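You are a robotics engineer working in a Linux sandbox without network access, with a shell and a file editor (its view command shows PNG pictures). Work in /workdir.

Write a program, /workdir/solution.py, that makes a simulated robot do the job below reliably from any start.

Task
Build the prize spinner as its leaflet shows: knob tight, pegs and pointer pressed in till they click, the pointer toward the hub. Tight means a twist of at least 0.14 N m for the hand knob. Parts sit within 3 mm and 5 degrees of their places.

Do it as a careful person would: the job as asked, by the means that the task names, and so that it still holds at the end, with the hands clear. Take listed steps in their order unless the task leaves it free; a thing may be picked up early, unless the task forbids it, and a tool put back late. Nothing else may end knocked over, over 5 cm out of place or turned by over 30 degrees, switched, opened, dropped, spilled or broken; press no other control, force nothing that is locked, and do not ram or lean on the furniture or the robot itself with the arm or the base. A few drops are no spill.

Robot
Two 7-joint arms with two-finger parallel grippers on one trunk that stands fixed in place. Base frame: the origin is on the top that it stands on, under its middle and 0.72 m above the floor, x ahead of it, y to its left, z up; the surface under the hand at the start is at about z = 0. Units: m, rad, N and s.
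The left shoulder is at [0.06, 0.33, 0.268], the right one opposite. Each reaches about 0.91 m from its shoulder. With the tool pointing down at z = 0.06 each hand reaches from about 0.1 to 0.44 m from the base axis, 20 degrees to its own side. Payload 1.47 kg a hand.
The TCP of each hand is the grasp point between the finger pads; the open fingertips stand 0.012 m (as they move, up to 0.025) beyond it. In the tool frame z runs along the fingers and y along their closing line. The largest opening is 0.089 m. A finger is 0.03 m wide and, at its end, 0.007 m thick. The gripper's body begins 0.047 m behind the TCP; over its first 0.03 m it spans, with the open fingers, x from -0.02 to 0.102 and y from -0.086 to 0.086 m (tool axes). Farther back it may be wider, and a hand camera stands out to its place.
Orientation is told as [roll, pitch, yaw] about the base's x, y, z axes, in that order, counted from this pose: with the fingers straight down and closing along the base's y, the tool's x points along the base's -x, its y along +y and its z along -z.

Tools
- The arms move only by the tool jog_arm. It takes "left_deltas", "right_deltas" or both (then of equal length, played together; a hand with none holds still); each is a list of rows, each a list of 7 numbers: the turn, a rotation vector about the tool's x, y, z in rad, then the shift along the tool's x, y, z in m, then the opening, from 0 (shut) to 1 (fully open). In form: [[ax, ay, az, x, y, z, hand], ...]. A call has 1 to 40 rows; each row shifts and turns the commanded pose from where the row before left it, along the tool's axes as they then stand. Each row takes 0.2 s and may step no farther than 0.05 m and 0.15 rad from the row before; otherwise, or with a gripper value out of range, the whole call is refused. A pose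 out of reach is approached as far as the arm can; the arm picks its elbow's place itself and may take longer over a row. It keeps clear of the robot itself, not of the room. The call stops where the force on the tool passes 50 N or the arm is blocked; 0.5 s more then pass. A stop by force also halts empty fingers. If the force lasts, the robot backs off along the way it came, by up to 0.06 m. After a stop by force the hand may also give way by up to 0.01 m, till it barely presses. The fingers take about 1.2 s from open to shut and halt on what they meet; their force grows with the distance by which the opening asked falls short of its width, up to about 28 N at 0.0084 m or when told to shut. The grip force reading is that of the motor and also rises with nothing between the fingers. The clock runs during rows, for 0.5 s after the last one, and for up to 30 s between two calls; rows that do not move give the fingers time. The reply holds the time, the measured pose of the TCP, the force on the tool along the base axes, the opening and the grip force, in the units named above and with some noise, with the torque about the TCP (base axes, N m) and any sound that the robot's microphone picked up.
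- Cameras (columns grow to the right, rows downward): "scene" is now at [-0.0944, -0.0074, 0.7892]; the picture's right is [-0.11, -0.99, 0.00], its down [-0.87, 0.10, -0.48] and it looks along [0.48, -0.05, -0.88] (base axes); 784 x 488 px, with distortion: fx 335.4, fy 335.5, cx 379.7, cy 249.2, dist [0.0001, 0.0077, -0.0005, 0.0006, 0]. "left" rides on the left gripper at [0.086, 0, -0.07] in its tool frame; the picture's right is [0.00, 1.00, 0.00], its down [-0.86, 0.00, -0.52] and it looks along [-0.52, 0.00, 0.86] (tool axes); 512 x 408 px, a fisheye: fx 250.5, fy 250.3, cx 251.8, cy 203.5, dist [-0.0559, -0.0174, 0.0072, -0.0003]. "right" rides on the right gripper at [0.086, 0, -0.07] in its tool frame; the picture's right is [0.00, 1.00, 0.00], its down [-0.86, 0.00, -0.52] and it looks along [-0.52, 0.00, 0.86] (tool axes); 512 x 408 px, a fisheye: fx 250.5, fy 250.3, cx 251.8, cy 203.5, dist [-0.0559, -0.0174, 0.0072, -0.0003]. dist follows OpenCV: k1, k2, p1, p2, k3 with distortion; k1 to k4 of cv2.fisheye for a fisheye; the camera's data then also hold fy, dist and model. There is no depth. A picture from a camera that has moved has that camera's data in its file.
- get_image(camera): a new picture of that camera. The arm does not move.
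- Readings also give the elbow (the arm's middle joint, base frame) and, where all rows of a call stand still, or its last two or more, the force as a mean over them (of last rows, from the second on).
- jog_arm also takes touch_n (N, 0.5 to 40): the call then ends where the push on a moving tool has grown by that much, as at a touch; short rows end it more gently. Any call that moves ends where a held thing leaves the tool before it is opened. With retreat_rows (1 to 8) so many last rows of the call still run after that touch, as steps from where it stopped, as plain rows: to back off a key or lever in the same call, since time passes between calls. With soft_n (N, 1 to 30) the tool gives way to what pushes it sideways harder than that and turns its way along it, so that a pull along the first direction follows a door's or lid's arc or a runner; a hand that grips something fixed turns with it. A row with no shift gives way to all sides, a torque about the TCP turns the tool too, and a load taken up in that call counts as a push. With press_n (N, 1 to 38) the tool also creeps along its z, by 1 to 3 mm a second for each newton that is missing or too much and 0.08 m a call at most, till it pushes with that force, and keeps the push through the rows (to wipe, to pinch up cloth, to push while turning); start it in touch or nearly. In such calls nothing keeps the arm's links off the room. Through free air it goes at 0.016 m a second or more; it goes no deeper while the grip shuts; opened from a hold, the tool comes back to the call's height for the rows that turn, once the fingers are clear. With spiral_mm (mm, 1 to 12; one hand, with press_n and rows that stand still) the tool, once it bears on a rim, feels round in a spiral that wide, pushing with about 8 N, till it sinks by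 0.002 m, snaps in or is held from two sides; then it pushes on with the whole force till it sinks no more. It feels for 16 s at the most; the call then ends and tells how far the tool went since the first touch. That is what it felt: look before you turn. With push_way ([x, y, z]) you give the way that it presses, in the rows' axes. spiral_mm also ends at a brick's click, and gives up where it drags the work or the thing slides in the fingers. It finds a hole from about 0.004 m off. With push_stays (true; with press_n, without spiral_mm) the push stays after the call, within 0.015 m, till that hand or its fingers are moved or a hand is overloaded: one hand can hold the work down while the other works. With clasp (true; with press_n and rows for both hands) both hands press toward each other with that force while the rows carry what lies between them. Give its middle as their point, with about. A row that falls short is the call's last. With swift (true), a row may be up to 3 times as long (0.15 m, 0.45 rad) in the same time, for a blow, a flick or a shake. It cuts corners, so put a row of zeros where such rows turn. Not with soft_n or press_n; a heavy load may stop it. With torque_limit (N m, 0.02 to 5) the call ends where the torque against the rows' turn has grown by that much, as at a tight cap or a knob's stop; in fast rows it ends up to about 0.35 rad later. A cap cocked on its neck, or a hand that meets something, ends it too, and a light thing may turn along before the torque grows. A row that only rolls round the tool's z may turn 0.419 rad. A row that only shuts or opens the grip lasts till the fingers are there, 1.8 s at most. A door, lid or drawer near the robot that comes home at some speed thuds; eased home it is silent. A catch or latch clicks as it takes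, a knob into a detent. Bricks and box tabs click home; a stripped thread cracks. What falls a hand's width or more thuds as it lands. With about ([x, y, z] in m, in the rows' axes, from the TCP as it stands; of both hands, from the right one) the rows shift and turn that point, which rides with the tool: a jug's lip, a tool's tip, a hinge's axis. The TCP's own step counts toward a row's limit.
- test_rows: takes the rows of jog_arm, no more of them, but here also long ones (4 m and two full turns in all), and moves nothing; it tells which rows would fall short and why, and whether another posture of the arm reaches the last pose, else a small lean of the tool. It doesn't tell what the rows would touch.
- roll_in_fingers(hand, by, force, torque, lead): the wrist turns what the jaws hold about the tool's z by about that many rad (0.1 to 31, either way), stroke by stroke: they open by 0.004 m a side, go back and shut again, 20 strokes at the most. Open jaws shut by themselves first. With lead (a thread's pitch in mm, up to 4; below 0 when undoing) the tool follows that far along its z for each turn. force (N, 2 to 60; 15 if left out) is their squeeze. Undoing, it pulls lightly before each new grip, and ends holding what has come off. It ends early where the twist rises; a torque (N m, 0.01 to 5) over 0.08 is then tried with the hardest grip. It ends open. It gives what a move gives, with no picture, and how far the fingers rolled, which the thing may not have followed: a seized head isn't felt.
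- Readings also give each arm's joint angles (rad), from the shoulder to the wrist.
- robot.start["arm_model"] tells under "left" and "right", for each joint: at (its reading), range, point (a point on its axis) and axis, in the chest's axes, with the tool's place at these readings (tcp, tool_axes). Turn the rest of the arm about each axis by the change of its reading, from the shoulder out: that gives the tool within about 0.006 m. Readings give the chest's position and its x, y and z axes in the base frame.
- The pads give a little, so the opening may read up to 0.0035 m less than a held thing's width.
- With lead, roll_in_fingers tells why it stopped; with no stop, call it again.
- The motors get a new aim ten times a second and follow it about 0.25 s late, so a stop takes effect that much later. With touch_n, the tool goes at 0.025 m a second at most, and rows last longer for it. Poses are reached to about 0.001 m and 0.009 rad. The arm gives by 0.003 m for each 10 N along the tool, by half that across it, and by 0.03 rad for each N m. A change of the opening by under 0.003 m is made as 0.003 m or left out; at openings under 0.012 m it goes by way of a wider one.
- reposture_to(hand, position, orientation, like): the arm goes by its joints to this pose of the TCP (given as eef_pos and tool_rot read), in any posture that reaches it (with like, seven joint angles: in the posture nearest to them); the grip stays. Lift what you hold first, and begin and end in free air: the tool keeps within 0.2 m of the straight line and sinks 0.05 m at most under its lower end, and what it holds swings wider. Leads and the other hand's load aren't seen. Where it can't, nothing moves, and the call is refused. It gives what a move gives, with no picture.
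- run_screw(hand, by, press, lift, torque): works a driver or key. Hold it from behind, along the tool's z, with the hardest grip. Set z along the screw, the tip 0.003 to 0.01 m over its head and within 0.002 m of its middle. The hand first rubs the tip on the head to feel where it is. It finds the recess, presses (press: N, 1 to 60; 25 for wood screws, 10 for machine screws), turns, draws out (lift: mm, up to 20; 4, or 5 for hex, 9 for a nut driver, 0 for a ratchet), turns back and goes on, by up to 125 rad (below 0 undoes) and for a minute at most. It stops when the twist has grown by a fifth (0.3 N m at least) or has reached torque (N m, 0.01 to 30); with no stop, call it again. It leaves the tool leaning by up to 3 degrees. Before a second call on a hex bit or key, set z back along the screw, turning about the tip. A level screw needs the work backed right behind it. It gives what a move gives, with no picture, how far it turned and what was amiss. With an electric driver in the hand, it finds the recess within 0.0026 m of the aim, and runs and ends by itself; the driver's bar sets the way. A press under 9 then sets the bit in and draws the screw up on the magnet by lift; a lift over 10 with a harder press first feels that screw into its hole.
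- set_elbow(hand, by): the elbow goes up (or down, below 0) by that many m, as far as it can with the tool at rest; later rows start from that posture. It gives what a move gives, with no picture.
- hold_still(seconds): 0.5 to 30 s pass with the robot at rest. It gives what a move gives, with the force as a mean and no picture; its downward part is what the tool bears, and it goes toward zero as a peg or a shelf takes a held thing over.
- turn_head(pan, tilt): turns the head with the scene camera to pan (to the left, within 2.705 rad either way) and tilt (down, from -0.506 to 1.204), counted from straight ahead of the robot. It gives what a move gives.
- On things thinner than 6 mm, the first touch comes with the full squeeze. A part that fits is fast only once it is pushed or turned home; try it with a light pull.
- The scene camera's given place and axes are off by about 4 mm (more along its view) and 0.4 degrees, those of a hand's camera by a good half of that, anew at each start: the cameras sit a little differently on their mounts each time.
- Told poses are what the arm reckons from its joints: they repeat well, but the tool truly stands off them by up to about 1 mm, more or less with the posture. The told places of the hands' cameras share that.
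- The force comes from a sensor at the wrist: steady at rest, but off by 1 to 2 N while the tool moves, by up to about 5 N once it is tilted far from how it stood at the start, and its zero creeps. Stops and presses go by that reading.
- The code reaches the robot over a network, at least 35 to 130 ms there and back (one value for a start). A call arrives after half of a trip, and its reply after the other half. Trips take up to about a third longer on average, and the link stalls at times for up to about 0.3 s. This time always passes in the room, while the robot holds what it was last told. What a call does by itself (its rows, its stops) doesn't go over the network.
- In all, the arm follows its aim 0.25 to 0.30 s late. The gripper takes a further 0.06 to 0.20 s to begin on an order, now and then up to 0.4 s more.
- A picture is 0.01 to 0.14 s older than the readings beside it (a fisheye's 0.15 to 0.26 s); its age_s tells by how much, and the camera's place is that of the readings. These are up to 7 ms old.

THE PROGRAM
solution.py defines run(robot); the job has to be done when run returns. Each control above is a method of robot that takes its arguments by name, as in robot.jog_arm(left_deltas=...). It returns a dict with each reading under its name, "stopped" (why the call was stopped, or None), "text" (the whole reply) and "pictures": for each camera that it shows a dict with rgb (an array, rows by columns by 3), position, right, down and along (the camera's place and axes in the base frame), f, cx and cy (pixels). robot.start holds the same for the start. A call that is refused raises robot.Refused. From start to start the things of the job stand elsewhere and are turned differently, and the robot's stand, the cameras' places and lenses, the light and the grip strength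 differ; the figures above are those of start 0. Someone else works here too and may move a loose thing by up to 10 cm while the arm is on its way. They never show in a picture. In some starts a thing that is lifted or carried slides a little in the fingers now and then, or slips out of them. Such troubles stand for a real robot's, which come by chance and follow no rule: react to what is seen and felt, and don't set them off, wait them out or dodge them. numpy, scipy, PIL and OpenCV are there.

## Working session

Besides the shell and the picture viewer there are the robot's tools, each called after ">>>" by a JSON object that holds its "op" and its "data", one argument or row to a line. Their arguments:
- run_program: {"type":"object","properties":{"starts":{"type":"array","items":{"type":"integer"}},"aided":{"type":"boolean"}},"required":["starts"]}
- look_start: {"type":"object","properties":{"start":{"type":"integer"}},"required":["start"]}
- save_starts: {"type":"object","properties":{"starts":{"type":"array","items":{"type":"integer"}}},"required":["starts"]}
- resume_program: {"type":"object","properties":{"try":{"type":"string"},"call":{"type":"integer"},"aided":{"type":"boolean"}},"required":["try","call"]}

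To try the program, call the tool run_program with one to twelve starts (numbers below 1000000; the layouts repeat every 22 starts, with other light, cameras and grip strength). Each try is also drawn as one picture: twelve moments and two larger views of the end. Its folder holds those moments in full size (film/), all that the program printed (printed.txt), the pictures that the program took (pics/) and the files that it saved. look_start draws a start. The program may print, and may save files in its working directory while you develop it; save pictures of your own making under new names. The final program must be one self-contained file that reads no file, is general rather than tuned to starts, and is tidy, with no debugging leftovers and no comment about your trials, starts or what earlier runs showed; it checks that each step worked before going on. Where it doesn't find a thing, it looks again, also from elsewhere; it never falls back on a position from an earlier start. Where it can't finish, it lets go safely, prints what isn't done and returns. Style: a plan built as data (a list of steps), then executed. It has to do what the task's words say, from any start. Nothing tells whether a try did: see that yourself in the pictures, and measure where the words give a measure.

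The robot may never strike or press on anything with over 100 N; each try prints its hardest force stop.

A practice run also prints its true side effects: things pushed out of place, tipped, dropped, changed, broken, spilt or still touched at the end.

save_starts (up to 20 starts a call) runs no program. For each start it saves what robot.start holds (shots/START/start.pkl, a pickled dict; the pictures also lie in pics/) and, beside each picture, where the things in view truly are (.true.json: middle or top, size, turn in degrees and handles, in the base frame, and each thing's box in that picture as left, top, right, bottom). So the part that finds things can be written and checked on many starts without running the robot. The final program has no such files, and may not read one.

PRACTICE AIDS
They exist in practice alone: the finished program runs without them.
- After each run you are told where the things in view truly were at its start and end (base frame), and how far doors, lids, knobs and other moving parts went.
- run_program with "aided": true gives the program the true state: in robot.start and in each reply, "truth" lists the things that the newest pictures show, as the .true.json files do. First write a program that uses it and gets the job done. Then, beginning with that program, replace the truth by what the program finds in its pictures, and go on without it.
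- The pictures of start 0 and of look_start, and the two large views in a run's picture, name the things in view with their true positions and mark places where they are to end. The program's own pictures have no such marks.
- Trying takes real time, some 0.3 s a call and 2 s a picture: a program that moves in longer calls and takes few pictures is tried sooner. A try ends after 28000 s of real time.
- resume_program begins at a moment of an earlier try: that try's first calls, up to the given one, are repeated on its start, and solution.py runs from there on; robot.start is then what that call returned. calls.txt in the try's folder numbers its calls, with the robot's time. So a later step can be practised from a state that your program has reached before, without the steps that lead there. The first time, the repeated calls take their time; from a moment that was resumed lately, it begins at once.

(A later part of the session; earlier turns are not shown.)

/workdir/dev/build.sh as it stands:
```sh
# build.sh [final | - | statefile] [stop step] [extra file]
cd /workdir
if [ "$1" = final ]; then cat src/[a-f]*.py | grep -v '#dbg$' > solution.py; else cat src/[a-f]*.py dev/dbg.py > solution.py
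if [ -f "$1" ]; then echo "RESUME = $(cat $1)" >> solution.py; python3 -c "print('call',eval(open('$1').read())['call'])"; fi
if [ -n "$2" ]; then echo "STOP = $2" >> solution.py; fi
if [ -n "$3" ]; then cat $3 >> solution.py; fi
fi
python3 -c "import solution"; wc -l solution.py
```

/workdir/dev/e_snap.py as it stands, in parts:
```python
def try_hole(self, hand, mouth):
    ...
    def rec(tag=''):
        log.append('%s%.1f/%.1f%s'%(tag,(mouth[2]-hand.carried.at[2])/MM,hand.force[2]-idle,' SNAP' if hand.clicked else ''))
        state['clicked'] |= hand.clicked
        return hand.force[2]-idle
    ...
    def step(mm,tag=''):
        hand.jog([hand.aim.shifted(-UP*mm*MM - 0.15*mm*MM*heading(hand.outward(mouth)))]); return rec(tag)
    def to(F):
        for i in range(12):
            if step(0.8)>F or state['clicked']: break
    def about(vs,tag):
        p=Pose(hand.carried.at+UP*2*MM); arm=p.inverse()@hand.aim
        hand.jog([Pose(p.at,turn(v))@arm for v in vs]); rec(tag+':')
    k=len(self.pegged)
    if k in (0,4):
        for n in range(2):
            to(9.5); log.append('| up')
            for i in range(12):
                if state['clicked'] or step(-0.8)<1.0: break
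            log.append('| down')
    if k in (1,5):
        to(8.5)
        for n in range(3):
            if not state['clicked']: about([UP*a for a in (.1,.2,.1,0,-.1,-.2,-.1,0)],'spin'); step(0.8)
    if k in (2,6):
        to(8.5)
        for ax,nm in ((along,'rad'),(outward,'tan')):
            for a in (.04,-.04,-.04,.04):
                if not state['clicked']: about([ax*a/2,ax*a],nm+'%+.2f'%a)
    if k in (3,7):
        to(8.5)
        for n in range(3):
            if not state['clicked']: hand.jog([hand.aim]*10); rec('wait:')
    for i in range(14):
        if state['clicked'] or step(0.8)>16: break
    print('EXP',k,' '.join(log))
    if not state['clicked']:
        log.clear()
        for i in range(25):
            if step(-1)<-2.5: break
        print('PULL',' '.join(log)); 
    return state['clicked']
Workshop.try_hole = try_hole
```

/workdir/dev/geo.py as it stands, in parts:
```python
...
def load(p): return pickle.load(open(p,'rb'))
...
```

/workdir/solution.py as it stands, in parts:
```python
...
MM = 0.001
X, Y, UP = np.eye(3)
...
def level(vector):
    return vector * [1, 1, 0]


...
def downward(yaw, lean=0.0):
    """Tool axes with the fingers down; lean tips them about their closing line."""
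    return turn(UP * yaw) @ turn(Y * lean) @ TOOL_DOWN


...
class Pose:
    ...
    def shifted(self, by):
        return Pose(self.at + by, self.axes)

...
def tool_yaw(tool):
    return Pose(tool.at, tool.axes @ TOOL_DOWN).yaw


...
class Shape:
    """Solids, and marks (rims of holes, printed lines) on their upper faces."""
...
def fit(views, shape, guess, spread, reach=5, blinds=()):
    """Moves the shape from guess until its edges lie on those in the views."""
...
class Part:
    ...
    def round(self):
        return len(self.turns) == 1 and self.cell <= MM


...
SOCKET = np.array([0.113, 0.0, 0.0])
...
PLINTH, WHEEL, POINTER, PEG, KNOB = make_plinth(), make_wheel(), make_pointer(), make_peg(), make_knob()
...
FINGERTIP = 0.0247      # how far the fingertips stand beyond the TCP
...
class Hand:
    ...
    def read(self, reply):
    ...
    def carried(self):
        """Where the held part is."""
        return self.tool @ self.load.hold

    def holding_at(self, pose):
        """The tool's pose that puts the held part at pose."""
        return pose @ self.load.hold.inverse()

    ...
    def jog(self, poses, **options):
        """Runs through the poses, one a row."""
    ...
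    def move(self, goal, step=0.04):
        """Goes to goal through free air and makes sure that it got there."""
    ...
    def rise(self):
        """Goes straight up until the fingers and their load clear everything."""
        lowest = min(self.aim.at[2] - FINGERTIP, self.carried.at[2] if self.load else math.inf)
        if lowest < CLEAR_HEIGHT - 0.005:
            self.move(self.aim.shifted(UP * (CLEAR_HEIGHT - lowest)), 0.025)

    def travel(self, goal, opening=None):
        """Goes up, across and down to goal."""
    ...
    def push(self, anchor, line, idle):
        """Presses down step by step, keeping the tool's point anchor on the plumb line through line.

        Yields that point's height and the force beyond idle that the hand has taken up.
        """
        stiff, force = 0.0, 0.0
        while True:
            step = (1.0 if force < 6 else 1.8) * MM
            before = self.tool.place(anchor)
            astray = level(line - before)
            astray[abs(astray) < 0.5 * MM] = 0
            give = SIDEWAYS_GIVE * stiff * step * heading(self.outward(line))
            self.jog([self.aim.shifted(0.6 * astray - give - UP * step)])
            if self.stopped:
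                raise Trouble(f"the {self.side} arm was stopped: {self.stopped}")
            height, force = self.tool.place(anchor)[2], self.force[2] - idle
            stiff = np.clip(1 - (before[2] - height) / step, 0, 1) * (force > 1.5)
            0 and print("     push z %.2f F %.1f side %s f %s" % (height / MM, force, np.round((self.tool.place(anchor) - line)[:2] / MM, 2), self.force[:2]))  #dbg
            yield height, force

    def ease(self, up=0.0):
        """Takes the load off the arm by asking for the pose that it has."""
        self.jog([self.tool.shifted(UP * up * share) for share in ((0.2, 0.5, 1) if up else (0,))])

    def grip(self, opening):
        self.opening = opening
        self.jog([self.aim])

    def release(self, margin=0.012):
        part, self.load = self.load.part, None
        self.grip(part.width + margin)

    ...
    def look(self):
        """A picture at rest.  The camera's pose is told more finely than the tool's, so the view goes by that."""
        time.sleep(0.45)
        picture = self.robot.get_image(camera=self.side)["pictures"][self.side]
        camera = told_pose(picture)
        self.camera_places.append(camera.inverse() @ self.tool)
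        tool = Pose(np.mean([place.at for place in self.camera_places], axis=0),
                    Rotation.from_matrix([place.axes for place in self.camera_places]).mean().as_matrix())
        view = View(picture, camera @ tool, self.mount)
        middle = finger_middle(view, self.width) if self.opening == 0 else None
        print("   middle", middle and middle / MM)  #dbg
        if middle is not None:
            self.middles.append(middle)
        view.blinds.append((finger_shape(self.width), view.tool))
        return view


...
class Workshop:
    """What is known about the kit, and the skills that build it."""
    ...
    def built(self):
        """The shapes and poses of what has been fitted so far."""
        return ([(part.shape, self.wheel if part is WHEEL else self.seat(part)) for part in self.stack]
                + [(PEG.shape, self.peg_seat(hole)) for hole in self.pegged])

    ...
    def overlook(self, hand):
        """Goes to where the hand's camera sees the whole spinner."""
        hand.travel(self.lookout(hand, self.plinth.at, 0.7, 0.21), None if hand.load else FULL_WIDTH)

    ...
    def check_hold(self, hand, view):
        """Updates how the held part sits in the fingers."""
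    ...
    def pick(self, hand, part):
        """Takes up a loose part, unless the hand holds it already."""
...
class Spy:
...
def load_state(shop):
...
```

>>> {"op": "resume_program", "data": {
  "try": "020_start0",
  "call": 160
}}

```text
start 0: the program ran to its end; ended at 799 s after 389 calls; force stops 0; side effects: none; picture: runs/035_start0/film.png
truly, at the start (base frame, m): spinner plinth middle [0.304, -0.084, 0.055], turned -91.0 degrees; axle collar middle [0.233, 0.322, 0.019], turned -91.0 degrees; thrust bearing middle [0.232, 0.247, 0.017], turned -91.0 degrees; thick washer middle [0.366, -0.402, 0.022], turned -91.0 degrees; painted wheel middle [0.405, 0.268, 0.026], turned -91.0 degrees; wheel peg middle [0.222, -0.228, 0.029], turned -1.0 degrees; wheel peg middle [0.222, -0.286, 0.029], turned -1.0 degrees; wheel peg middle [0.221, -0.344, 0.029], turned -1.0 degrees; wheel peg middle [0.221, -0.402, 0.029], turned -1.0 degrees; wheel peg middle [0.282, -0.228, 0.029], turned -1.0 degrees; wheel peg middle [0.282, -0.286, 0.029], turned -1.0 degrees; wheel peg middle [0.281, -0.344, 0.029], turned -1.0 degrees; wheel peg middle [0.281, -0.402, 0.029], turned -1.0 degrees; hand knob middle [0.367, -0.324, 0.023], turned -1.0 degrees; wheel pointer middle [0.366, -0.244, 0.046], turned -91.0 degrees; spinner board middle [0.344, -0.034, 0.013], turned -91.0 degrees
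truly, at the end (base frame, m): spinner plinth middle [0.303, -0.083, 0.055], turned -91.0 degrees; thick washer middle [0.278, -0.082, 0.088], turned -143.0 degrees; painted wheel middle [0.279, -0.082, 0.072], turned -92.0 degrees; wheel peg middle [0.311, -0.008, 0.075], turned 145.0 degrees; wheel peg middle [0.203, -0.111, 0.076], turned -23.0 degrees; wheel peg middle [0.205, -0.049, 0.075], turned -57.0 degrees; wheel peg middle [0.353, -0.115, 0.075], turned 142.0 degrees; wheel peg middle [0.354, -0.053, 0.076], turned 145.0 degrees; wheel peg middle [0.246, -0.155, 0.075], turned 22.0 degrees; wheel peg middle [0.307, -0.157, 0.076], turned 69.0 degrees; wheel peg middle [0.25, -0.007, 0.075], turned -84.0 degrees; hand knob middle [0.278, -0.082, 0.102], turned 98.0 degrees; wheel pointer middle [0.366, -0.244, 0.046], turned -91.0 degrees; spinner board middle [0.344, -0.034, 0.013], turned -91.0 degrees; leaflet middle [0.626, -0.291, 0.133], turned -92.0 degrees; leaflet middle [0.632, 0.17, 0.133], turned -90.0 degrees
  gripped 0.012 [-0.3898 -0.3969  0.0927]
   middle None
   centred by -0.21677233658218276
   middle 0.27521921092414636
   hold peg [-0.4115  0.     -0.081 ] [-0.     -0.0514 -0.    ] sup 0.71 45
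   follow [278.1603 -81.8522  59.7499] yaw -136.01 tilt 0.05 sup 0.87 48
   rim [ 0.23   -0.1257  0.0354] sup 1.00 24
TRY -0.53 HIT 3.0/2.6 3.8/4.3 4.2/4.9 4.5/6.3
   ~ 285 jog_arm ['heard: snap']
EXP 5 4.8/6.7 5.4/8.5 5.4/8.5 6.5/9.4 spin:7.3/7.3 7.3/7.4 spin:8.0/7.4 8.2/9.9 spin:8.3/9.3 8.3/9.4 8.3/12.1 8.4/14.2 8.4/14.0 8.5/15.8 11.2/9.4 SNAP
   middle None
  truth []
   middle None
== press in peg 7 (call 292, look 34, t 683)
   middle None
  near peg [(array([ 282.5, -228.1,   14. ]), 1.0)]
  gripped 0.012 [-0.3344 -0.177  -0.4073]
   middle 0.2661718957866488
   centred by -0.2436612422098694
   middle 0.323550561266317
   hold peg [-0.2668 -0.     -0.0537] [-0.      0.5529 -0.    ] sup 0.77 45
   follow [277.9501 -81.7569  59.7491] yaw -90.58 tilt 0.03 sup 0.92 48
   rim [ 0.1793 -0.0035  0.0287] sup 1.00 24
TRY -0.84 miss 3.2/2.7 3.3/4.9
   middle 0.3246590056426718
   hold peg [0.0433 0.     0.0083] [-0.      0.2551 -0.    ] sup 0.88 45
   follow [277.5754 -81.8172  59.7114] yaw -91.99 tilt 0.03 sup 0.96 48
   rim [ 0.1122 -0.0151  0.0168] sup 1.00 24
TRY -0.69 HIT 3.4/2.2 3.7/2.7 4.3/4.1 4.6/4.5 5.0/5.8 5.5/7.9
   ~ 338 jog_arm ['heard: snap']
EXP 6 5.7/8.5 6.7/9.1 rad+0.04:7.0/8.5 rad-0.04:7.1/8.8 rad-0.04:7.3/7.5 rad+0.04:7.1/7.1 tan+0.04:7.3/7.7 tan-0.04:7.3/7.2 tan-0.04:7.5/7.3 tan+0.04:7.4/6.9 7.6/9.0 7.6/8.9 7.8/11.0 8.3/12.8 8.5/13.2 9.2/13.9 10.2/13.8 11.1/12.4 12.2/12.4 12.9/12.7 SNAP
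   middle None
  truth []
   middle None
== press in peg 8 (call 345, look 40, t 741)
   middle None
  search peg []
   middle None
  search peg []
   middle None
  search peg [(array([ 221.1, -402.1,   14. ]), 1.0)]
   middle None
  near peg [(array([ 221.6, -401.7,   14. ]), 1.0)]
  gripped 0.0115 [0.7015 0.3934 0.4927]
   middle 0.27371246824303697
   centred by -0.30120530212446317
   middle 0.26083188701332694
   hold peg [-0.3446  0.     -0.0695] [-0.     -0.3119  0.    ] sup 0.82 41
   follow [277.4576 -82.4532  59.7394] yaw -45.48 tilt 0.04 sup 0.89 36
   rim [ 0.1461 -0.0844  0.0235] sup 1.00 24
TRY -0.08 HIT 3.3/1.9 3.5/2.1 3.9/4.0 4.0/4.5 4.3/5.6 5.2/6.9
   ~ 382 jog_arm ['heard: snap']
EXP 7 5.5/7.7 5.9/7.9 6.7/8.4 7.1/9.7 wait:7.1/9.7 wait:7.2/9.7 wait:7.2/9.6 7.5/10.3 8.0/11.7 8.1/12.1 8.2/12.3 11.3/7.9 SNAP
   middle None
  truth []
   middle None
```

```bash
cd /workdir && grep -E "^(TRY|EXP|PULL|==|press)" runs/035_start0/printed.txt | cut -c1-700
```

```text
== press in peg 1 (call 0, look 0, t 349)
TRY 0.52 miss 2.7/2.9 2.9/5.1
TRY -0.17 HIT 3.2/2.1 3.6/2.5 4.3/4.0 4.6/5.4 5.2/6.8
EXP 0 5.4/7.4 6.4/8.6 6.9/9.8 | up 6.9/8.6 6.8/6.3 6.6/4.3 6.5/3.9 6.3/1.7 5.5/0.4 | down 6.1/0.8 6.2/2.6 6.2/2.7 6.4/5.1 6.6/7.4 6.6/7.2 7.0/9.1 7.4/10.9 | up 7.4/9.4 7.2/7.4 7.1/4.9 7.1/5.2 6.9/3.2 6.7/1.1 5.9/0.4 | down 6.5/1.9 6.6/2.9 6.8/5.0 6.8/4.9 6.9/7.3 7.1/9.2 7.2/9.0 7.4/11.3 10.2/6.9 SNAP
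== press in peg 2 (call 67, look 7, t 419)
TRY 0.16 miss 2.9/2.2 2.9/2.4 3.1/4.8
TRY -0.07 HIT 3.2/1.2 3.5/2.4 4.2/3.5 4.4/4.4 4.7/6.1
EXP 1 5.1/7.8 5.1/7.9 6.2/8.3 6.3/8.4 7.2/10.4 spin:9.7/4.8 9.9/6.5 spin:11.1/4.5 SNAP 11.1/4.1
== press in peg 3 (call 109, look 13, t 470)
TRY -0.10 HIT 3.3/1.4 3.7/2.6 4.6/3.4 4.8/4.7 5.4/6.3
EXP 2 5.6/6.9 6.5/7.5 6.8/8.3 6.8/8.3 7.5/10.2 rad+0.04:7.8/8.9 rad-0.04:7.8/9.1 rad-0.04:7.9/9.3 rad+0.04:8.7/7.2 tan+0.04:9.3/6.7 tan-0.04:9.5/6.5 tan-0.04:9.5/4.6 tan+0.04:9.6/4.9 10.1/6.1 SNAP
== press in peg 4 (call 148, look 18, t 516)
TRY -0.16 HIT 3.4/2.3 3.5/2.6 4.9/4.1 5.0/5.8 5.3/6.9
EXP 3 5.4/7.4 5.9/8.8 wait:6.3/7.8 wait:6.3/7.8 wait:6.4/7.8 6.8/8.7 7.1/9.3 7.7/11.0 7.9/11.5 8.5/12.5 8.6/13.2 11.7/7.5 SNAP
== press in peg 5 (call 185, look 23, t 565)
TRY -0.08 miss 2.8/3.0 3.0/4.7 3.5/6.6
TRY -0.29 HIT 3.1/2.9 3.6/5.0 3.8/5.7 4.3/7.6
EXP 4 4.8/9.3 5.3/8.7 5.5/9.1 6.0/10.6 | up 6.0/9.1 5.9/7.7 5.9/5.8 5.9/5.8 5.5/3.4 5.1/1.9 5.1/1.2 3.9/0.6 | down 4.9/1.1 5.2/2.8 5.2/3.0 5.4/5.0 5.5/6.7 5.6/7.4 5.8/9.6 | up 5.7/7.1 5.6/5.2 5.6/5.3 5.2/3.1 5.1/1.1 5.1/0.8 | down 5.1/0.6 5.3/2.6 5.5/4.6 5.6/7.0 5.6/7.5 5.8/9.6 6.1/10.0 6.6/11.1 6.7/11.4 7.1/13.3 10.3/7.9 SNAP
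== press in peg 6 (call 253, look 29, t 636)
TRY -0.53 HIT 3.0/2.6 3.8/4.3 4.2/4.9 4.5/6.3
EXP 5 4.8/6.7 5.4/8.5 5.4/8.5 6.5/9.4 spin:7.3/7.3 7.3/7.4 spin:8.0/7.4 8.2/9.9 spin:8.3/9.3 8.3/9.4 8.3/12.1 8.4/14.2 8.4/14.0 8.5/15.8 11.2/9.4 SNAP
== press in peg 7 (call 292, look 34, t 683)
TRY -0.84 miss 3.2/2.7 3.3/4.9
TRY -0.69 HIT 3.4/2.2 3.7/2.7 4.3/4.1 4.6/4.5 5.0/5.8 5.5/7.9
EXP 6 5.7/8.5 6.7/9.1 rad+0.04:7.0/8.5 rad-0.04:7.1/8.8 rad-0.04:7.3/7.5 rad+0.04:7.1/7.1 tan+0.04:7.3/7.7 tan-0.04:7.3/7.2 tan-0.04:7.5/7.3 tan+0.04:7.4/6.9 7.6/9.0 7.6/8.9 7.8/11.0 8.3/12.8 8.5/13.2 9.2/13.9 10.2/13.8 11.1/12.4 12.2/12.4 12.9/12.7 SNAP
== press in peg 8 (call 345, look 40, t 741)
TRY -0.08 HIT 3.3/1.9 3.5/2.1 3.9/4.0 4.0/4.5 4.3/5.6 5.2/6.9
EXP 7 5.5/7.7 5.9/7.9 6.7/8.4 7.1/9.7 wait:7.1/9.7 wait:7.2/9.7 wait:7.2/9.6 7.5/10.3 8.0/11.7 8.1/12.1 8.2/12.3 11.3/7.9 SNAP
```

```bash
cd /workdir && python3 - <<'E'
s=open('dev/e_snap.py').read()
i=s.index("    k=len(self.pegged)")
s=s[:i]+'''    k=len(self.pegged)
    to([8,9,10,8,8,9,10,7][k])
    if k in (3,4,5): about([UP*a for a in (.1,0,-.1,0)],'spin')
    if state['clicked']: print('EXP',k,' '.join(log)); return True
    if k!=2:
        for i in range(4):
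            hand.ease(); 
            if rec('ease:')<2.5: break
    def truth(tag):
        v=hand.look(); log.append(tag+str([(np.round(np.array(t["centre"])*1000).tolist(), t["tilt"]) for t in hand.robot.truth if "peg" in t["name"] and np.linalg.norm(np.array(t["centre"][:2])-mouth[:2])<.03])); return v
    truth('held')
    pose=hand.carried; load=hand.load
    hand.release(1.5*MM); truth('loose')
    hand.grip(0.024); truth('open')
    top=level(pose.at)+UP*(mouth[2]+0.0285+FINGERTIP)
    hand.move(hand.aim.shifted(UP*0.03),0.01)
    hand.opening=0.0
    hand.move(Pose(top+UP*0.004, downward(tool_yaw(hand.tool))),0.01); hand.grip(0.0); truth('over')
    idle=hand.force[2]
    for height,force in hand.push(np.array([0,0,FINGERTIP]), level(top), idle):
        log.append('%.1f/%.1f%s'%((mouth[2]+.0285-height)/MM,force,' SNAP' if hand.clicked else '')); state['clicked']|=hand.clicked
        if state['clicked'] or force>22 or height<mouth[2]+0.0285-0.016: break
    hand.ease(8*MM); truth('after')
    print('EXP',k,' '.join(log))
    hand.opening=0.024; hand.move(hand.aim.shifted(UP*0.01)); hand.grip(.024)
    hand.load=load; hand.move(hand.holding_at(Pose(level(pose.at)+UP*(mouth[2]-0.0075),pose.axes)),0.01)
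    return True
Workshop.try_hole = try_hole
'''
open('dev/e_top.py','w').write(s)
E
sh dev/build.sh dev/st0_8.txt 16 dev/e_top.py; sed -i 's/^            print("     push z/            0 and print("     push z/; s/^        print("   middle/        0 and print("   middle/' solution.py; echo '
_run=run
def run(robot):
    _run(robot); print("\n"*60)' >> solution.py
```

```text
call 160
1372 solution.py
```

>>> {"op": "resume_program", "data": {
  "try": "020_start0",
  "call": 160,
  "aided": true
}}

```text
start 0: the program ran to its end; ended at 948 s after 572 calls; force stops 0; side effects: none; picture: runs/036_start0/film.png
truly, at the start (base frame, m): spinner plinth middle [0.304, -0.084, 0.055], turned -91.0 degrees; axle collar middle [0.233, 0.322, 0.019], turned -91.0 degrees; thrust bearing middle [0.232, 0.247, 0.017], turned -91.0 degrees; thick washer middle [0.366, -0.402, 0.022], turned -91.0 degrees; painted wheel middle [0.405, 0.268, 0.026], turned -91.0 degrees; wheel peg middle [0.222, -0.228, 0.029], turned -1.0 degrees; wheel peg middle [0.222, -0.286, 0.029], turned -1.0 degrees; wheel peg middle [0.221, -0.344, 0.029], turned -1.0 degrees; wheel peg middle [0.221, -0.402, 0.029], turned -1.0 degrees; wheel peg middle [0.282, -0.228, 0.029], turned -1.0 degrees; wheel peg middle [0.282, -0.286, 0.029], turned -1.0 degrees; wheel peg middle [0.281, -0.344, 0.029], turned -1.0 degrees; wheel peg middle [0.281, -0.402, 0.029], turned -1.0 degrees; hand knob middle [0.367, -0.324, 0.023], turned -1.0 degrees; wheel pointer middle [0.366, -0.244, 0.046], turned -91.0 degrees; spinner board middle [0.344, -0.034, 0.013], turned -91.0 degrees
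truly, at the end (base frame, m): spinner plinth middle [0.303, -0.083, 0.055], turned -91.0 degrees; thick washer middle [0.279, -0.082, 0.088], turned -165.0 degrees; painted wheel middle [0.279, -0.082, 0.072], turned -112.0 degrees; wheel peg middle [0.335, -0.024, 0.075], turned 152.0 degrees; wheel peg middle [0.199, -0.083, 0.075], turned -47.0 degrees; wheel peg middle [0.221, -0.026, 0.075], turned -76.0 degrees; wheel peg middle [0.334, -0.27, 0.018], turned -67.0 degrees; wheel peg middle [0.359, -0.081, 0.075], turned 137.0 degrees; wheel peg middle [0.223, -0.139, 0.075], turned 0.0 degrees; wheel peg middle [0.28, -0.162, 0.075], turned 36.0 degrees; wheel peg middle [0.277, -0.002, 0.075], turned -104.0 degrees; hand knob middle [0.278, -0.082, 0.102], turned 98.0 degrees; wheel pointer middle [0.366, -0.244, 0.046], turned -91.0 degrees; spinner board middle [0.344, -0.034, 0.013], turned -91.0 degrees; leaflet middle [0.626, -0.291, 0.133], turned -92.0 degrees; leaflet middle [0.632, 0.17, 0.133], turned -90.0 degrees
 t 796)
  near peg [(array([ 282.8, -228.1,   14. ]), 1.0)]
  gripped 0.012 [-0.3772  0.6821  0.0927]
   centred by -0.2517587566628898
   hold peg [-0.3581 -0.0001 -0.0722] [ 0.      0.3798 -0.    ] sup 0.82 45
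   follow [278.0704 -82.1233  59.7487] yaw -90.83 tilt 0.02 sup 0.86 50
   rim [ 0.1403 -0.0316  0.0226] sup 1.00 24
TRY -0.20 miss 3.3/2.2 3.4/4.6
   hold peg [0.1419 0.     0.0276] [ 0.      1.8796 -0.    ] sup 0.74 46
   follow [277.8631 -81.7464  59.7298] yaw -92.94 tilt 0.03 sup 0.92 49
   rim [0.1063 0.0037 0.0161] sup 1.00 24
TRY -0.40 HIT 2.9/0.6 3.1/2.3 3.9/2.9 4.4/3.9 5.3/5.7 5.6/6.6
   ~ 483 jog_arm ['heard: snap']
EXP 6 5.9/8.1 6.1/8.5 7.1/9.1 7.5/10.3 ease:7.0/1.8 held[([306.0, -159.0, 77.0], 7)] loose[([306.0, -158.0, 79.0], 5)] open[([306.0, -158.0, 79.0], 5)] over[([306.0, -158.0, 79.0], 5)] -2.5/0.1 -2.6/0.1 -1.4/0.0 -0.3/0.2 0.8/0.4 1.7/0.4 3.0/0.4 4.0/0.5 5.0/0.6 5.5/1.8 5.4/2.9 5.6/4.6 5.8/6.4 6.4/9.5 6.7/11.2 9.9/8.5 SNAP after[([305.0, -158.0, 75.0], 7)]
  truth [([0.352, -0.115, 0.075], 2), ([0.25, -0.007, 0.075], 0), ([0.311, -0.009, 0.075], 1), ([0.306, -0.158, 0.075], 7), ([0.205, -0.049, 0.075], 0), ([0.203, -0.11, 0.075], 1), ([0.353, -0.053, 0.075], 0)]
== press in peg 8 (call 495, look 80, t 866)
  search peg []
  search peg []
  search peg [(array([ 221.2, -402. ,   14. ]), 1.0)]
  near peg [(array([ 221.4, -401.6,   14. ]), 1.0)]
  gripped 0.0115 [ 0.5116 -0.3645  0.0927]
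   centred by 0.5117325756612834
   hold peg [-0.4296 -0.     -0.085 ] [ 0.     -0.1836  0.    ] sup 0.81 42
   follow [277.1525 -82.162   59.7254] yaw -44.87 tilt 0.03 sup 1.00 38
   rim [ 0.145  -0.1978  0.0228] sup 1.00 24
TRY -0.34 miss 3.1/2.6 3.1/2.8 3.0/4.4 3.2/6.2
   hold peg [-0.0745 -0.     -0.015 ] [-0.      0.0959  0.    ] sup 0.83 42
   follow [277.8627 -82.068   59.7134] yaw -48.23 tilt 0.04 sup 0.88 41
   rim [ 0.1315 -0.0426  0.021 ] sup 1.00 20
TRY -0.39 HIT 2.7/2.8 3.3/3.1 3.4/3.8 4.1/5.2 4.3/5.6 4.9/6.6
EXP 7 5.1/7.4 ease:4.7/1.5 held[([305.0, -159.0, 79.0], 5)] loose[] open[] over[] -2.8/0.0 -1.6/0.2 -0.7/0.1 0.3/-0.2 1.2/0.0 2.4/0.2 2.4/-0.3 3.7/0.1 4.9/-0.2 6.1/-0.1 7.2/0.1 8.1/0.1 9.3/0.2 10.2/0.0 11.1/0.0 11.5/0.5 12.8/-0.2 13.7/0.0 15.0/0.2 16.3/0.1 after[]
  truth [([0.354, -0.055, 0.075], 2), ([0.206, -0.047, 0.075], 0), ([0.252, -0.006, 0.075], 1), ([0.351, -0.117, 0.075], 3), ([0.203, -0.108, 0.075], 0), ([0.243, -0.154, 0.075], 1), ([0.313, -0.01, 0.075], 0)]
```

```bash
cd /workdir; grep -E "^(TRY|EXP|PULL|press)|thud" runs/036_start0/printed.txt | cut -c1-700
```

```text
TRY 0.13 miss 3.0/3.0 3.2/5.6
TRY -0.45 HIT 3.5/1.8 3.6/2.5 4.4/4.3 4.6/5.2 5.1/6.3
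EXP 0 5.1/6.4 6.1/6.9 6.5/8.9 ease:6.0/1.5 held[([302.0, -160.0, 77.0], 6)] loose[([302.0, -159.0, 80.0], 4)] open[([302.0, -159.0, 80.0], 4)] over[([302.0, -159.0, 80.0], 4)] -3.1/0.2 -1.9/0.2 -0.9/0.4 0.1/0.5 1.4/0.6 2.6/0.2 3.5/0.9 4.4/1.0 4.8/1.9 4.9/3.1 5.0/4.6 5.2/6.4 5.3/8.2 6.3/11.1 7.1/13.1 10.4/8.9 SNAP after[([301.0, -159.0, 75.0], 3)]
TRY 0.55 miss 2.9/1.8 3.1/4.7
TRY 0.05 miss 3.1/2.5 3.2/4.6
TRY -0.39 miss 2.7/0.2 2.8/2.1 3.0/4.4 3.1/6.2
TRY -0.86 HIT 2.7/0.5 3.2/1.7 4.0/3.1 4.4/4.1 4.6/6.0 5.4/7.2
EXP 1 5.5/8.1 6.4/8.4 6.8/9.5 ease:6.4/1.5 held[([314.0, -154.0, 77.0], 4)] loose[([314.0, -154.0, 80.0], 2)] open[([314.0, -154.0, 80.0], 2)] over[([314.0, -154.0, 80.0], 2)] -2.9/0.2 -2.0/0.1 -1.0/-0.1 0.2/0.2 1.3/-0.1 2.5/-0.1 2.3/-0.1 3.2/-0.1 5.0/0.5 5.2/1.9 5.4/4.9 5.5/4.3 5.7/6.1 6.3/9.4 6.9/11.0 7.3/12.9 10.7/9.3 SNAP after[([313.0, -154.0, 75.0], 2)]
TRY -0.36 miss 3.0/2.5 2.9/3.3 3.1/4.7
TRY -0.14 HIT 3.3/0.3 3.6/1.7 4.4/2.8 4.8/4.2 5.2/5.7 5.3/6.3
EXP 2 5.7/7.8 6.5/7.6 6.9/8.0 7.4/10.0 7.5/10.2 held[([314.0, -155.0, 76.0], 5)] loose[([313.0, -154.0, 79.0], 3)] open[([313.0, -154.0, 79.0], 3)] over[([313.0, -154.0, 79.0], 3)] -2.7/-0.2 -1.6/-0.5 -0.4/-0.3 -0.3/-0.1 0.6/-0.1 1.9/-0.1 3.1/0.0 3.9/0.1 4.8/0.1 5.5/0.6 5.7/2.3 5.8/4.3 6.2/6.3 6.5/9.2 6.7/10.7 7.4/12.4 10.9/10.1 SNAP after[([313.0, -154.0, 75.0], 2)]
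TRY -0.13 HIT 3.2/1.6 3.7/2.5 4.8/3.7 5.0/5.3 5.5/7.0
EXP 3 5.5/6.8 5.8/7.5 6.7/8.2 spin:7.4/7.7 ease:7.0/2.4 held[([309.0, -157.0, 77.0], 7)] loose[([309.0, -157.0, 79.0], 5)] open[([309.0, -157.0, 79.0], 5)] over[([309.0, -157.0, 79.0], 5)] -3.0/-0.4 -1.7/0.0 -0.5/0.1 0.4/-0.2 0.3/-0.4 1.7/0.3 2.7/0.0 3.7/0.1 4.9/0.5 5.4/1.5 5.7/2.8 5.9/4.6 6.0/6.2 6.4/10.0 6.9/11.6 10.4/7.7 SNAP after[([307.0, -157.0, 75.0], 4)]
TRY 0.55 miss 2.3/3.2 2.6/4.9 2.7/6.4
TRY -0.60 miss 2.5/3.1 2.9/4.6 3.0/6.5
TRY -1.12 miss 3.2/2.7 3.6/4.8 3.8/6.5
TRY 0.14 HIT 3.1/3.1 3.5/4.8 3.5/5.4 3.8/6.6
EXP 4 4.3/8.5 spin:5.1/6.9 ease:4.9/4.3 ease:4.6/2.0 held[([308.0, -156.0, 78.0], 1)] loose[([308.0, -156.0, 80.0], 1)] open[([308.0, -156.0, 80.0], 1)] over[([308.0, -156.0, 80.0], 1)] -2.7/-0.1 -1.7/-0.3 -0.7/-0.2 0.5/-0.3 1.5/0.0 2.7/0.0 3.7/0.4 4.8/0.2 4.9/0.7 5.1/2.2 5.5/3.9 5.4/6.1 5.9/7.6 6.7/10.4 7.5/12.7 11.0/9.2 SNAP after[([306.0, -157.0, 75.0], 1)]
TRY -0.12 HIT 3.1/1.8 3.7/3.3 3.8/3.7 3.9/5.1 4.9/6.9
EXP 5 5.2/7.0 5.4/7.5 6.1/9.3 spin:7.1/5.7 ease:6.8/2.8 ease:6.8/2.7 ease:6.8/2.8 ease:6.8/2.7 held[([308.0, -158.0, 77.0], 7)] loose[([308.0, -158.0, 80.0], 5)] open[([308.0, -158.0, 80.0], 5)] over[([308.0, -158.0, 80.0], 5)] -2.7/-0.2 -1.4/-0.2 -0.4/-0.6 0.6/-0.3 1.6/-0.2 2.7/-0.1 2.5/-0.1 4.0/0.6 5.1/1.5 5.2/2.5 5.6/4.3 5.6/6.0 6.0/7.5 6.5/10.4 7.4/12.5 10.7/9.5 SNAP after[([307.0, -157.0, 75.0], 4)]
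TRY -0.20 miss 3.3/2.2 3.4/4.6
TRY -0.40 HIT 2.9/0.6 3.1/2.3 3.9/2.9 4.4/3.9 5.3/5.7 5.6/6.6
EXP 6 5.9/8.1 6.1/8.5 7.1/9.1 7.5/10.3 ease:7.0/1.8 held[([306.0, -159.0, 77.0], 7)] loose[([306.0, -158.0, 79.0], 5)] open[([306.0, -158.0, 79.0], 5)] over[([306.0, -158.0, 79.0], 5)] -2.5/0.1 -2.6/0.1 -1.4/0.0 -0.3/0.2 0.8/0.4 1.7/0.4 3.0/0.4 4.0/0.5 5.0/0.6 5.5/1.8 5.4/2.9 5.6/4.6 5.8/6.4 6.4/9.5 6.7/11.2 9.9/8.5 SNAP after[([305.0, -158.0, 75.0], 7)]
TRY -0.34 miss 3.1/2.6 3.1/2.8 3.0/4.4 3.2/6.2
TRY -0.39 HIT 2.7/2.8 3.3/3.1 3.4/3.8 4.1/5.2 4.3/5.6 4.9/6.6
EXP 7 5.1/7.4 ease:4.7/1.5 held[([305.0, -159.0, 79.0], 5)] loose[] open[] over[] -2.8/0.0 -1.6/0.2 -0.7/0.1 0.3/-0.2 1.2/0.0 2.4/0.2 2.4/-0.3 3.7/0.1 4.9/-0.2 6.1/-0.1 7.2/0.1 8.1/0.1 9.3/0.2 10.2/0.0 11.1/0.0 11.5/0.5 12.8/-0.2 13.7/0.0 15.0/0.2 16.3/0.1 after[]
```

```bash
cd /workdir && cat > dev/x5.py <<'E'
import pickle,glob,sys,numpy as np
last=None
for f in sorted(glob.glob(sys.argv[1]+'/look*.pkl')):
    p,r,tr=pickle.load(open(f,'rb'))
    if not tr: continue
    w=[t for t in tr if 'painted' in t['name']]
    pg=[t for t in tr if 'peg' in t['name'] and .07<t['centre'][2]<.0785]
    pg.sort(key=lambda t:(np.degrees(np.arctan2(t['centre'][1]+.082,t['centre'][0]-.278))+80)%360)
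    s=' '.join('%d:%d/%.0f'%(np.degrees(np.arctan2(t['centre'][1]+.082,t['centre'][0]-.278)),t['tilt'],t['centre'][2]*1000) for t in pg)
    if s!=last: print(f[-16:-10],'%.0f'%r['t'],[t['tilt'] for t in w],s)
    last=s
print(tr[0])
E
python3 dev/x5.py runs/036_start0 | cut -c1-130 | tail -52
```

```text
ook000 353 [0] 
ook005 388 [2] -72:6/77
ook006 390 [0] 
ook009 409 [0] -73:3/75
ook011 421 [0] -23:2/75
ook015 445 [0] -19:2/75
ook016 453 [0] -20:2/75
ook017 463 [0] -18:2/75
ook018 475 [2] -63:4/77 -18:3/73
ook019 477 [0] -18:2/75
ook022 497 [0] -64:2/75 -18:2/75
ook023 503 [0] -64:2/75 -18:1/75
ook024 509 [0] -23:1/75 21:1/75
ook028 534 [0] -19:1/75 25:1/75
ook029 548 [2] -63:5/76 -18:3/73 25:3/75
ook030 550 [0] -18:1/75 26:1/75
ook033 570 [0] -64:2/75 -18:1/75 25:1/75
ook035 581 [0] -23:1/75 21:1/75 66:1/75
ook039 612 [2] -67:7/77 -22:3/73 21:2/75 66:1/77
ook040 614 [0] -22:1/75 22:1/75 67:1/75
ook043 633 [0] -68:4/75 -23:1/75 21:1/75 66:1/75
ook044 639 [0] -68:4/75 -22:1/75 22:1/75 67:1/75
ook045 645 [0] -23:2/75 21:1/75 65:1/75 111:1/75
ook049 672 [0] -23:2/75 21:1/75 66:0/75 111:1/75
ook050 681 [0] -22:2/75 22:1/75 67:0/75 112:1/75
ook051 690 [0] -23:2/75 21:1/75 66:0/75 111:1/75
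ook052 701 [2] -67:1/78 -23:4/74 21:2/75 66:2/77 111:1/78
ook053 703 [0] -22:2/75 22:0/75 66:0/75 111:1/75
ook056 722 [0] -69:1/75 -24:2/75 20:0/75 65:0/75 110:1/75
ook057 728 [0] -68:1/75 -23:2/75 21:0/75 65:0/75 111:1/75
ook058 734 [0] -23:1/75 21:2/75 65:0/75 110:0/75 156:1/75
ook062 764 [2] -68:7/77 -23:2/73 21:3/76 66:2/77 111:2/78 156:2/77
ook063 766 [0] -23:0/75 21:2/75 65:0/75 111:0/75 155:1/75
ook066 785 [0] -68:4/75 -23:0/75 21:2/75 65:0/75 110:0/75 155:1/75
ook067 791 [0] -68:3/75 -23:0/75 21:2/75 66:0/75 111:0/75 156:1/75
ook068 796 [0] -23:2/75 21:0/75 65:2/75 111:0/75 156:0/75 -158:1/75
ook072 820 [0] -25:2/75 19:0/75 64:2/75 108:0/75 154:0/75 -160:1/75
ook073 833 [2] -70:7/77 -24:4/73 19:2/75 65:2/77 109:2/78 155:2/77 -159:2/75
ook074 835 [0] -24:2/75 20:0/75 65:1/75 109:0/75 154:0/75 -160:1/75
ook077 854 [0] -70:7/75 -24:2/75 20:0/75 65:1/75 109:0/75 154:0/75 -160:1/75
ook078 860 [0] -69:7/75 -24:2/75 21:0/75 65:1/75 110:0/75 155:0/75 -159:1/75
ook079 866 [0] -23:3/75 21:2/75 66:0/75 111:1/75 156:0/75 -157:0/75 -112:1/75
ook086 901 [0] -25:3/75 18:2/75 64:0/75 108:1/75 154:0/75 -160:0/75 -115:1/75
ook087 912 [2] -25:5/74 18:3/75 64:2/77 109:1/78 154:2/77 -160:2/75 -115:2/73
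ook088 914 [0] -25:3/75 19:2/75 64:0/75 108:1/75 154:0/75 -160:0/75 -115:1/75
ook093 947 [0] 0:3/75 45:2/75 90:0/75 135:1/75 -179:0/75 -133:0/75 -88:1/75
{'name': 'spinner plinth', 'centre': [0.303, -0.083, 0.055], 'size': [0.18, 0.23, 0.086], 'yaw': -91.0, 'tilt': 0, 'foot_top_z': [
```

```bash
cd /workdir && cat > dev/e_ptr.py <<'E'
def run(robot):
    robot = Spy(robot); self = Workshop(robot); load_state(self); hand = self.hands['right']; part=POINTER
    def truth(tag): print(tag,[(t['name'],np.round(np.array(t["centre"])*1000).tolist(), t["tilt"],t['yaw']) for t in robot.truth if "pointer" in t["name"] or 'plinth' in t['name']])
    self.pick(hand, part); truth('picked')
    def over_socket(height): return self.plinth @ Pose(SOCKET + UP * height)
    for h in (0.03,0.008):
        hand.travel(hand.holding_at(over_socket(h)))
        view = hand.look(); truth('over')
        self.check_hold(hand, view)
        blinds = self.built() + [(part.shape, view.tool @ hand.load.hold)]
        sighting = fit([view], PLINTH.shape, self.plinth, [2 * MM, 2 * MM, 0.1 * MM, 0, 0, 0.05], 8, blinds)
        print("  plinth", sighting.pose.at / MM, np.degrees(sighting.pose.yaw), sighting.support, sighting.count)
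        self.plinth = sighting.pose
        sighting = fit([view], Shape([], [PLINTH.shape.marks]), self.plinth, [MM, MM, 0, 0, 0, 0], 3, blinds)
        print("  socket", sighting.pose.at / MM, sighting.support, sighting.count)
        self.plinth = sighting.pose
    mouth = over_socket(0)
    hand.move(hand.holding_at(over_socket(2*MM)),0.01)
    idle = hand.force[2]
    for dx,dy in [(0,0),(0,0),(0,-.5),(0,.5),(.5,0),(-.5,0),(0,-1),(0,1),(1,0),(-1,0),(0,0),(0,0)]:
        spot=mouth.shifted(np.array([dx,dy,0])*MM)
        hand.jog([hand.holding_at(spot.shifted(UP*h*MM)) for h in (3,3,2,1)])
        log=['at %s'%np.round((hand.carried.at-mouth.at)/MM,2)]
        for height, force in hand.push(hand.load.hold.at, spot.at, idle):
            log.append('%.1f/%.1f'%((mouth.at[2]-height)/MM,force))
            if force>6 or mouth.at[2]-height>5*MM: break
        print('TRY',dx,dy,' '.join(log), np.round((hand.carried.at-mouth.at)/MM,2))
        if mouth.at[2]-height>1.5*MM: last=(dx,dy)
        if (dx,dy)!=(0,0) or 1:
            log=[]
            for i in range(10):
                hand.jog([hand.aim.shifted(UP*1.5*MM)]); log.append('%.1f/%.1f'%((mouth.at[2]-hand.carried.at[2])/MM,hand.force[2]-idle))
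                if hand.carried.at[2]>mouth.at[2]+1*MM or hand.force[2]-idle<-3: break
            print('  up',' '.join(log))
    for n in range(6):
        spot=mouth.shifted(np.array([*last,0])*MM)
        hand.jog([hand.holding_at(spot.shifted(UP*h*MM)) for h in (3,3,2,1)])
        log=[]
        for height, force in hand.push(hand.load.hold.at, spot.at, idle):
            d=(mouth.at[2]-height)/MM
            log.append('%.1f/%.1f%s'%(d,force,' SNAP'*hand.clicked))
            if force>(6 if d<1.5 else 20) or d>14.5 or hand.clicked: break
        print('FINAL',' '.join(log))
        if d>1.5: break
    hand.ease(); hand.look(); truth('held'); hand.release(); hand.look(); truth('released'); hand.rise(); hand.look(); self.overlook(hand); hand.look(); truth('end')
    print("\n"*60)
E
sh dev/build.sh dev/st0_8.txt 16 dev/e_ptr.py; sed -i 's/^            print("     push z/            0 and print("     push z/; s/^        print("   middle/        0 and print("   middle/' solution.py
```

```text
call 160
1354 solution.py
```

>>> {"op": "resume_program", "data": {
  "try": "020_start0",
  "call": 160,
  "aided": true
}}

```text
start 0: the program ran to its end; ended at 517 s after 189 calls; force stops 0; side effects: none; picture: runs/037_start0/film.png
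truly, at the start (base frame, m): spinner plinth middle [0.304, -0.084, 0.055], turned -91.0 degrees; axle collar middle [0.233, 0.322, 0.019], turned -91.0 degrees; thrust bearing middle [0.232, 0.247, 0.017], turned -91.0 degrees; thick washer middle [0.366, -0.402, 0.022], turned -91.0 degrees; painted wheel middle [0.405, 0.268, 0.026], turned -91.0 degrees; wheel peg middle [0.222, -0.228, 0.029], turned -1.0 degrees; wheel peg middle [0.222, -0.286, 0.029], turned -1.0 degrees; wheel peg middle [0.221, -0.344, 0.029], turned -1.0 degrees; wheel peg middle [0.221, -0.402, 0.029], turned -1.0 degrees; wheel peg middle [0.282, -0.228, 0.029], turned -1.0 degrees; wheel peg middle [0.282, -0.286, 0.029], turned -1.0 degrees; wheel peg middle [0.281, -0.344, 0.029], turned -1.0 degrees; wheel peg middle [0.281, -0.402, 0.029], turned -1.0 degrees; hand knob middle [0.367, -0.324, 0.023], turned -1.0 degrees; wheel pointer middle [0.366, -0.244, 0.046], turned -91.0 degrees; spinner board middle [0.344, -0.034, 0.013], turned -91.0 degrees
truly, at the end (base frame, m): spinner plinth middle [0.303, -0.083, 0.055], turned -91.0 degrees; thick washer middle [0.278, -0.083, 0.088], turned -143.0 degrees; painted wheel middle [0.278, -0.083, 0.072], turned -91.0 degrees; wheel peg middle [0.222, -0.228, 0.029], turned -1.0 degrees; wheel peg middle [0.222, -0.286, 0.029], turned -1.0 degrees; wheel peg middle [0.221, -0.344, 0.029], turned -1.0 degrees; wheel peg middle [0.221, -0.402, 0.029], turned -1.0 degrees; wheel peg middle [0.282, -0.228, 0.029], turned -1.0 degrees; wheel peg middle [0.282, -0.286, 0.029], turned -1.0 degrees; wheel peg middle [0.281, -0.344, 0.029], turned -1.0 degrees; wheel peg middle [0.281, -0.402, 0.029], turned -1.0 degrees; hand knob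 middle [0.278, -0.083, 0.102], turned 98.0 degrees; wheel pointer middle [0.385, -0.085, 0.056], turned -92.0 degrees; spinner board middle [0.344, -0.034, 0.013], turned -91.0 degrees; leaflet middle [0.632, 0.17, 0.133], turned -90.0 degrees; leaflet middle [0.626, -0.291, 0.133], turned -92.0 degrees
1 88
  socket [277.9764 -82.922   36.319 ] 1.0 11
TRY 0 0 at [-0.11  0.37  0.88] 0.0/-0.3 0.5/0.8 0.9/1.7 2.3/1.5 3.2/0.9 4.5/0.4 5.5/0.2 [-0.21  0.02 -5.52]
  up 4.9/-0.7 2.6/-0.3 1.8/-0.2 -0.6/-0.1 -1.5/0.0
TRY 0 0 at [-0.21  0.07  1.68] -0.5/-0.6 0.9/-0.3 1.6/-0.2 2.7/0.0 3.8/0.1 5.0/0.0 [-0.11  0.14 -5.02]
  up 3.0/-0.2 2.1/-0.4 -0.2/-0.1 -0.8/-0.2 -3.0/0.0
TRY 0 -0.5 at [ 0.09 -1.1   1.49] -0.4/0.0 0.3/0.6 0.6/1.9 3.0/0.3 3.4/1.4 4.4/0.7 5.7/0.1 [ 0.19 -0.26 -5.72]
  up 5.0/-1.9 2.5/-0.8 1.5/-0.8 -0.5/-0.1 -1.4/-0.2
TRY 0 0.5 at [0.38 0.59 0.79] 0.1/-0.2 1.5/-0.3 1.4/-0.3 2.7/-0.1 3.6/0.1 4.8/-0.1 6.0/0.0 [-0.22  0.29 -6.01]
  up 4.1/-0.1 2.9/-0.2 0.8/-0.4 0.0/-0.3 -2.1/0.0
TRY 0.5 0 at [ 0.58 -0.71  1.59] -0.3/-0.5 1.1/0.0 2.0/0.1 3.5/-0.1 3.4/-0.2 4.9/0.0 6.2/-0.4 [ 0.38  0.19 -6.21]
  up 4.0/-0.4 2.9/-0.3 0.8/0.0 -0.4/-0.3 -1.4/-0.3
TRY -0.5 0 at [-0.92  0.39  1.29] -0.4/-0.1 0.8/0.5 1.2/1.6 2.7/1.0 3.2/1.8 4.3/1.3 5.4/0.5 [-0.72 -0.11 -5.41]
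  up 4.9/-0.8 2.6/0.0 1.7/-0.1 -0.2/-0.2 -1.3/-0.3
TRY 0 -1 at [-0.01 -1.04  0.89] 0.0/0.4 0.4/1.6 0.6/1.6 0.9/4.3 3.1/1.3 3.5/1.3 5.2/1.4 [-0.15 -0.41 -5.21]
  up 4.8/-0.5 4.2/-1.7 2.1/-1.0 -0.4/0.0 -1.7/-0.1
TRY 0 1 at [0.28 1.19 1.29] -0.3/0.1 -0.1/2.4 0.0/4.6 0.0/6.1 [ 0.37  1.47 -0.02]
  up -0.1/2.4 -0.1/0.9 -1.7/-0.6
TRY 1 0 at [ 1.48 -0.01  1.49] -0.2/-0.2 0.1/1.8 0.2/4.0 0.2/6.2 [ 1.2   0.09 -0.22]
  up 1.6/-1.5 -1.0/-0.1 -1.9/-0.5
TRY -1 0 at [-0.72 -0.11  1.69] -0.6/0.2 0.6/0.0 0.8/1.7 1.2/1.8 3.5/1.0 4.4/0.9 6.1/-0.6 [-1.16 -0.71 -6.11]
  up 4.3/-0.5 3.0/-0.1 1.3/-0.2 0.1/-0.3 -1.9/-0.3
TRY 0 0 at [ 0.58 -0.31  1.39] -0.1/-0.4 1.0/0.3 0.9/3.0 1.0/4.7 1.3/5.9 4.9/0.1 6.1/-0.3 [-0.32 -0.31 -6.11]
  up 4.7/-0.5 2.6/-0.4 1.6/-0.2 0.2/-0.6 -1.8/-0.5
TRY 0 0 at [ 0.48 -0.21  0.79] -0.2/-0.3 1.0/0.3 1.2/2.5 2.8/0.1 4.3/0.0 5.2/-0.1 [-0.12 -0.61 -5.21]
  up 3.3/-0.5 2.2/-0.3 -0.1/-0.3 -0.9/-0.2 -2.9/-0.1
   ~ 181 jog_arm ['heard: snap']
FINAL -0.3/0.0 0.7/0.1 1.0/2.0 2.1/-0.3 3.2/-0.3 4.5/-0.1 4.5/0.0 6.3/0.1 7.6/0.1 7.6/-0.1 9.0/-0.1 9.9/-0.3 10.4/1.5 10.4/2.6 10.8/4.7 10.8/6.7 11.0/10.5 11.1/13.5 11.3/14.6 13.7/13.5 SNAP
held [('spinner plinth', [303.0, -83.0, 55.0], 0, -91.0), ('wheel pointer', [385.0, -85.0, 56.0], 0, -92.0)]
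released [('spinner plinth', [303.0, -83.0, 55.0], 0, -91.0), ('wheel pointer', [385.0, -85.0, 56.0], 0, -92.0)]
end [('spinner plinth', [303.0, -83.0, 55.0], 0, -91.0), ('wheel pointer', [385.0, -85.0, 56.0], 0, -92.0)]
```

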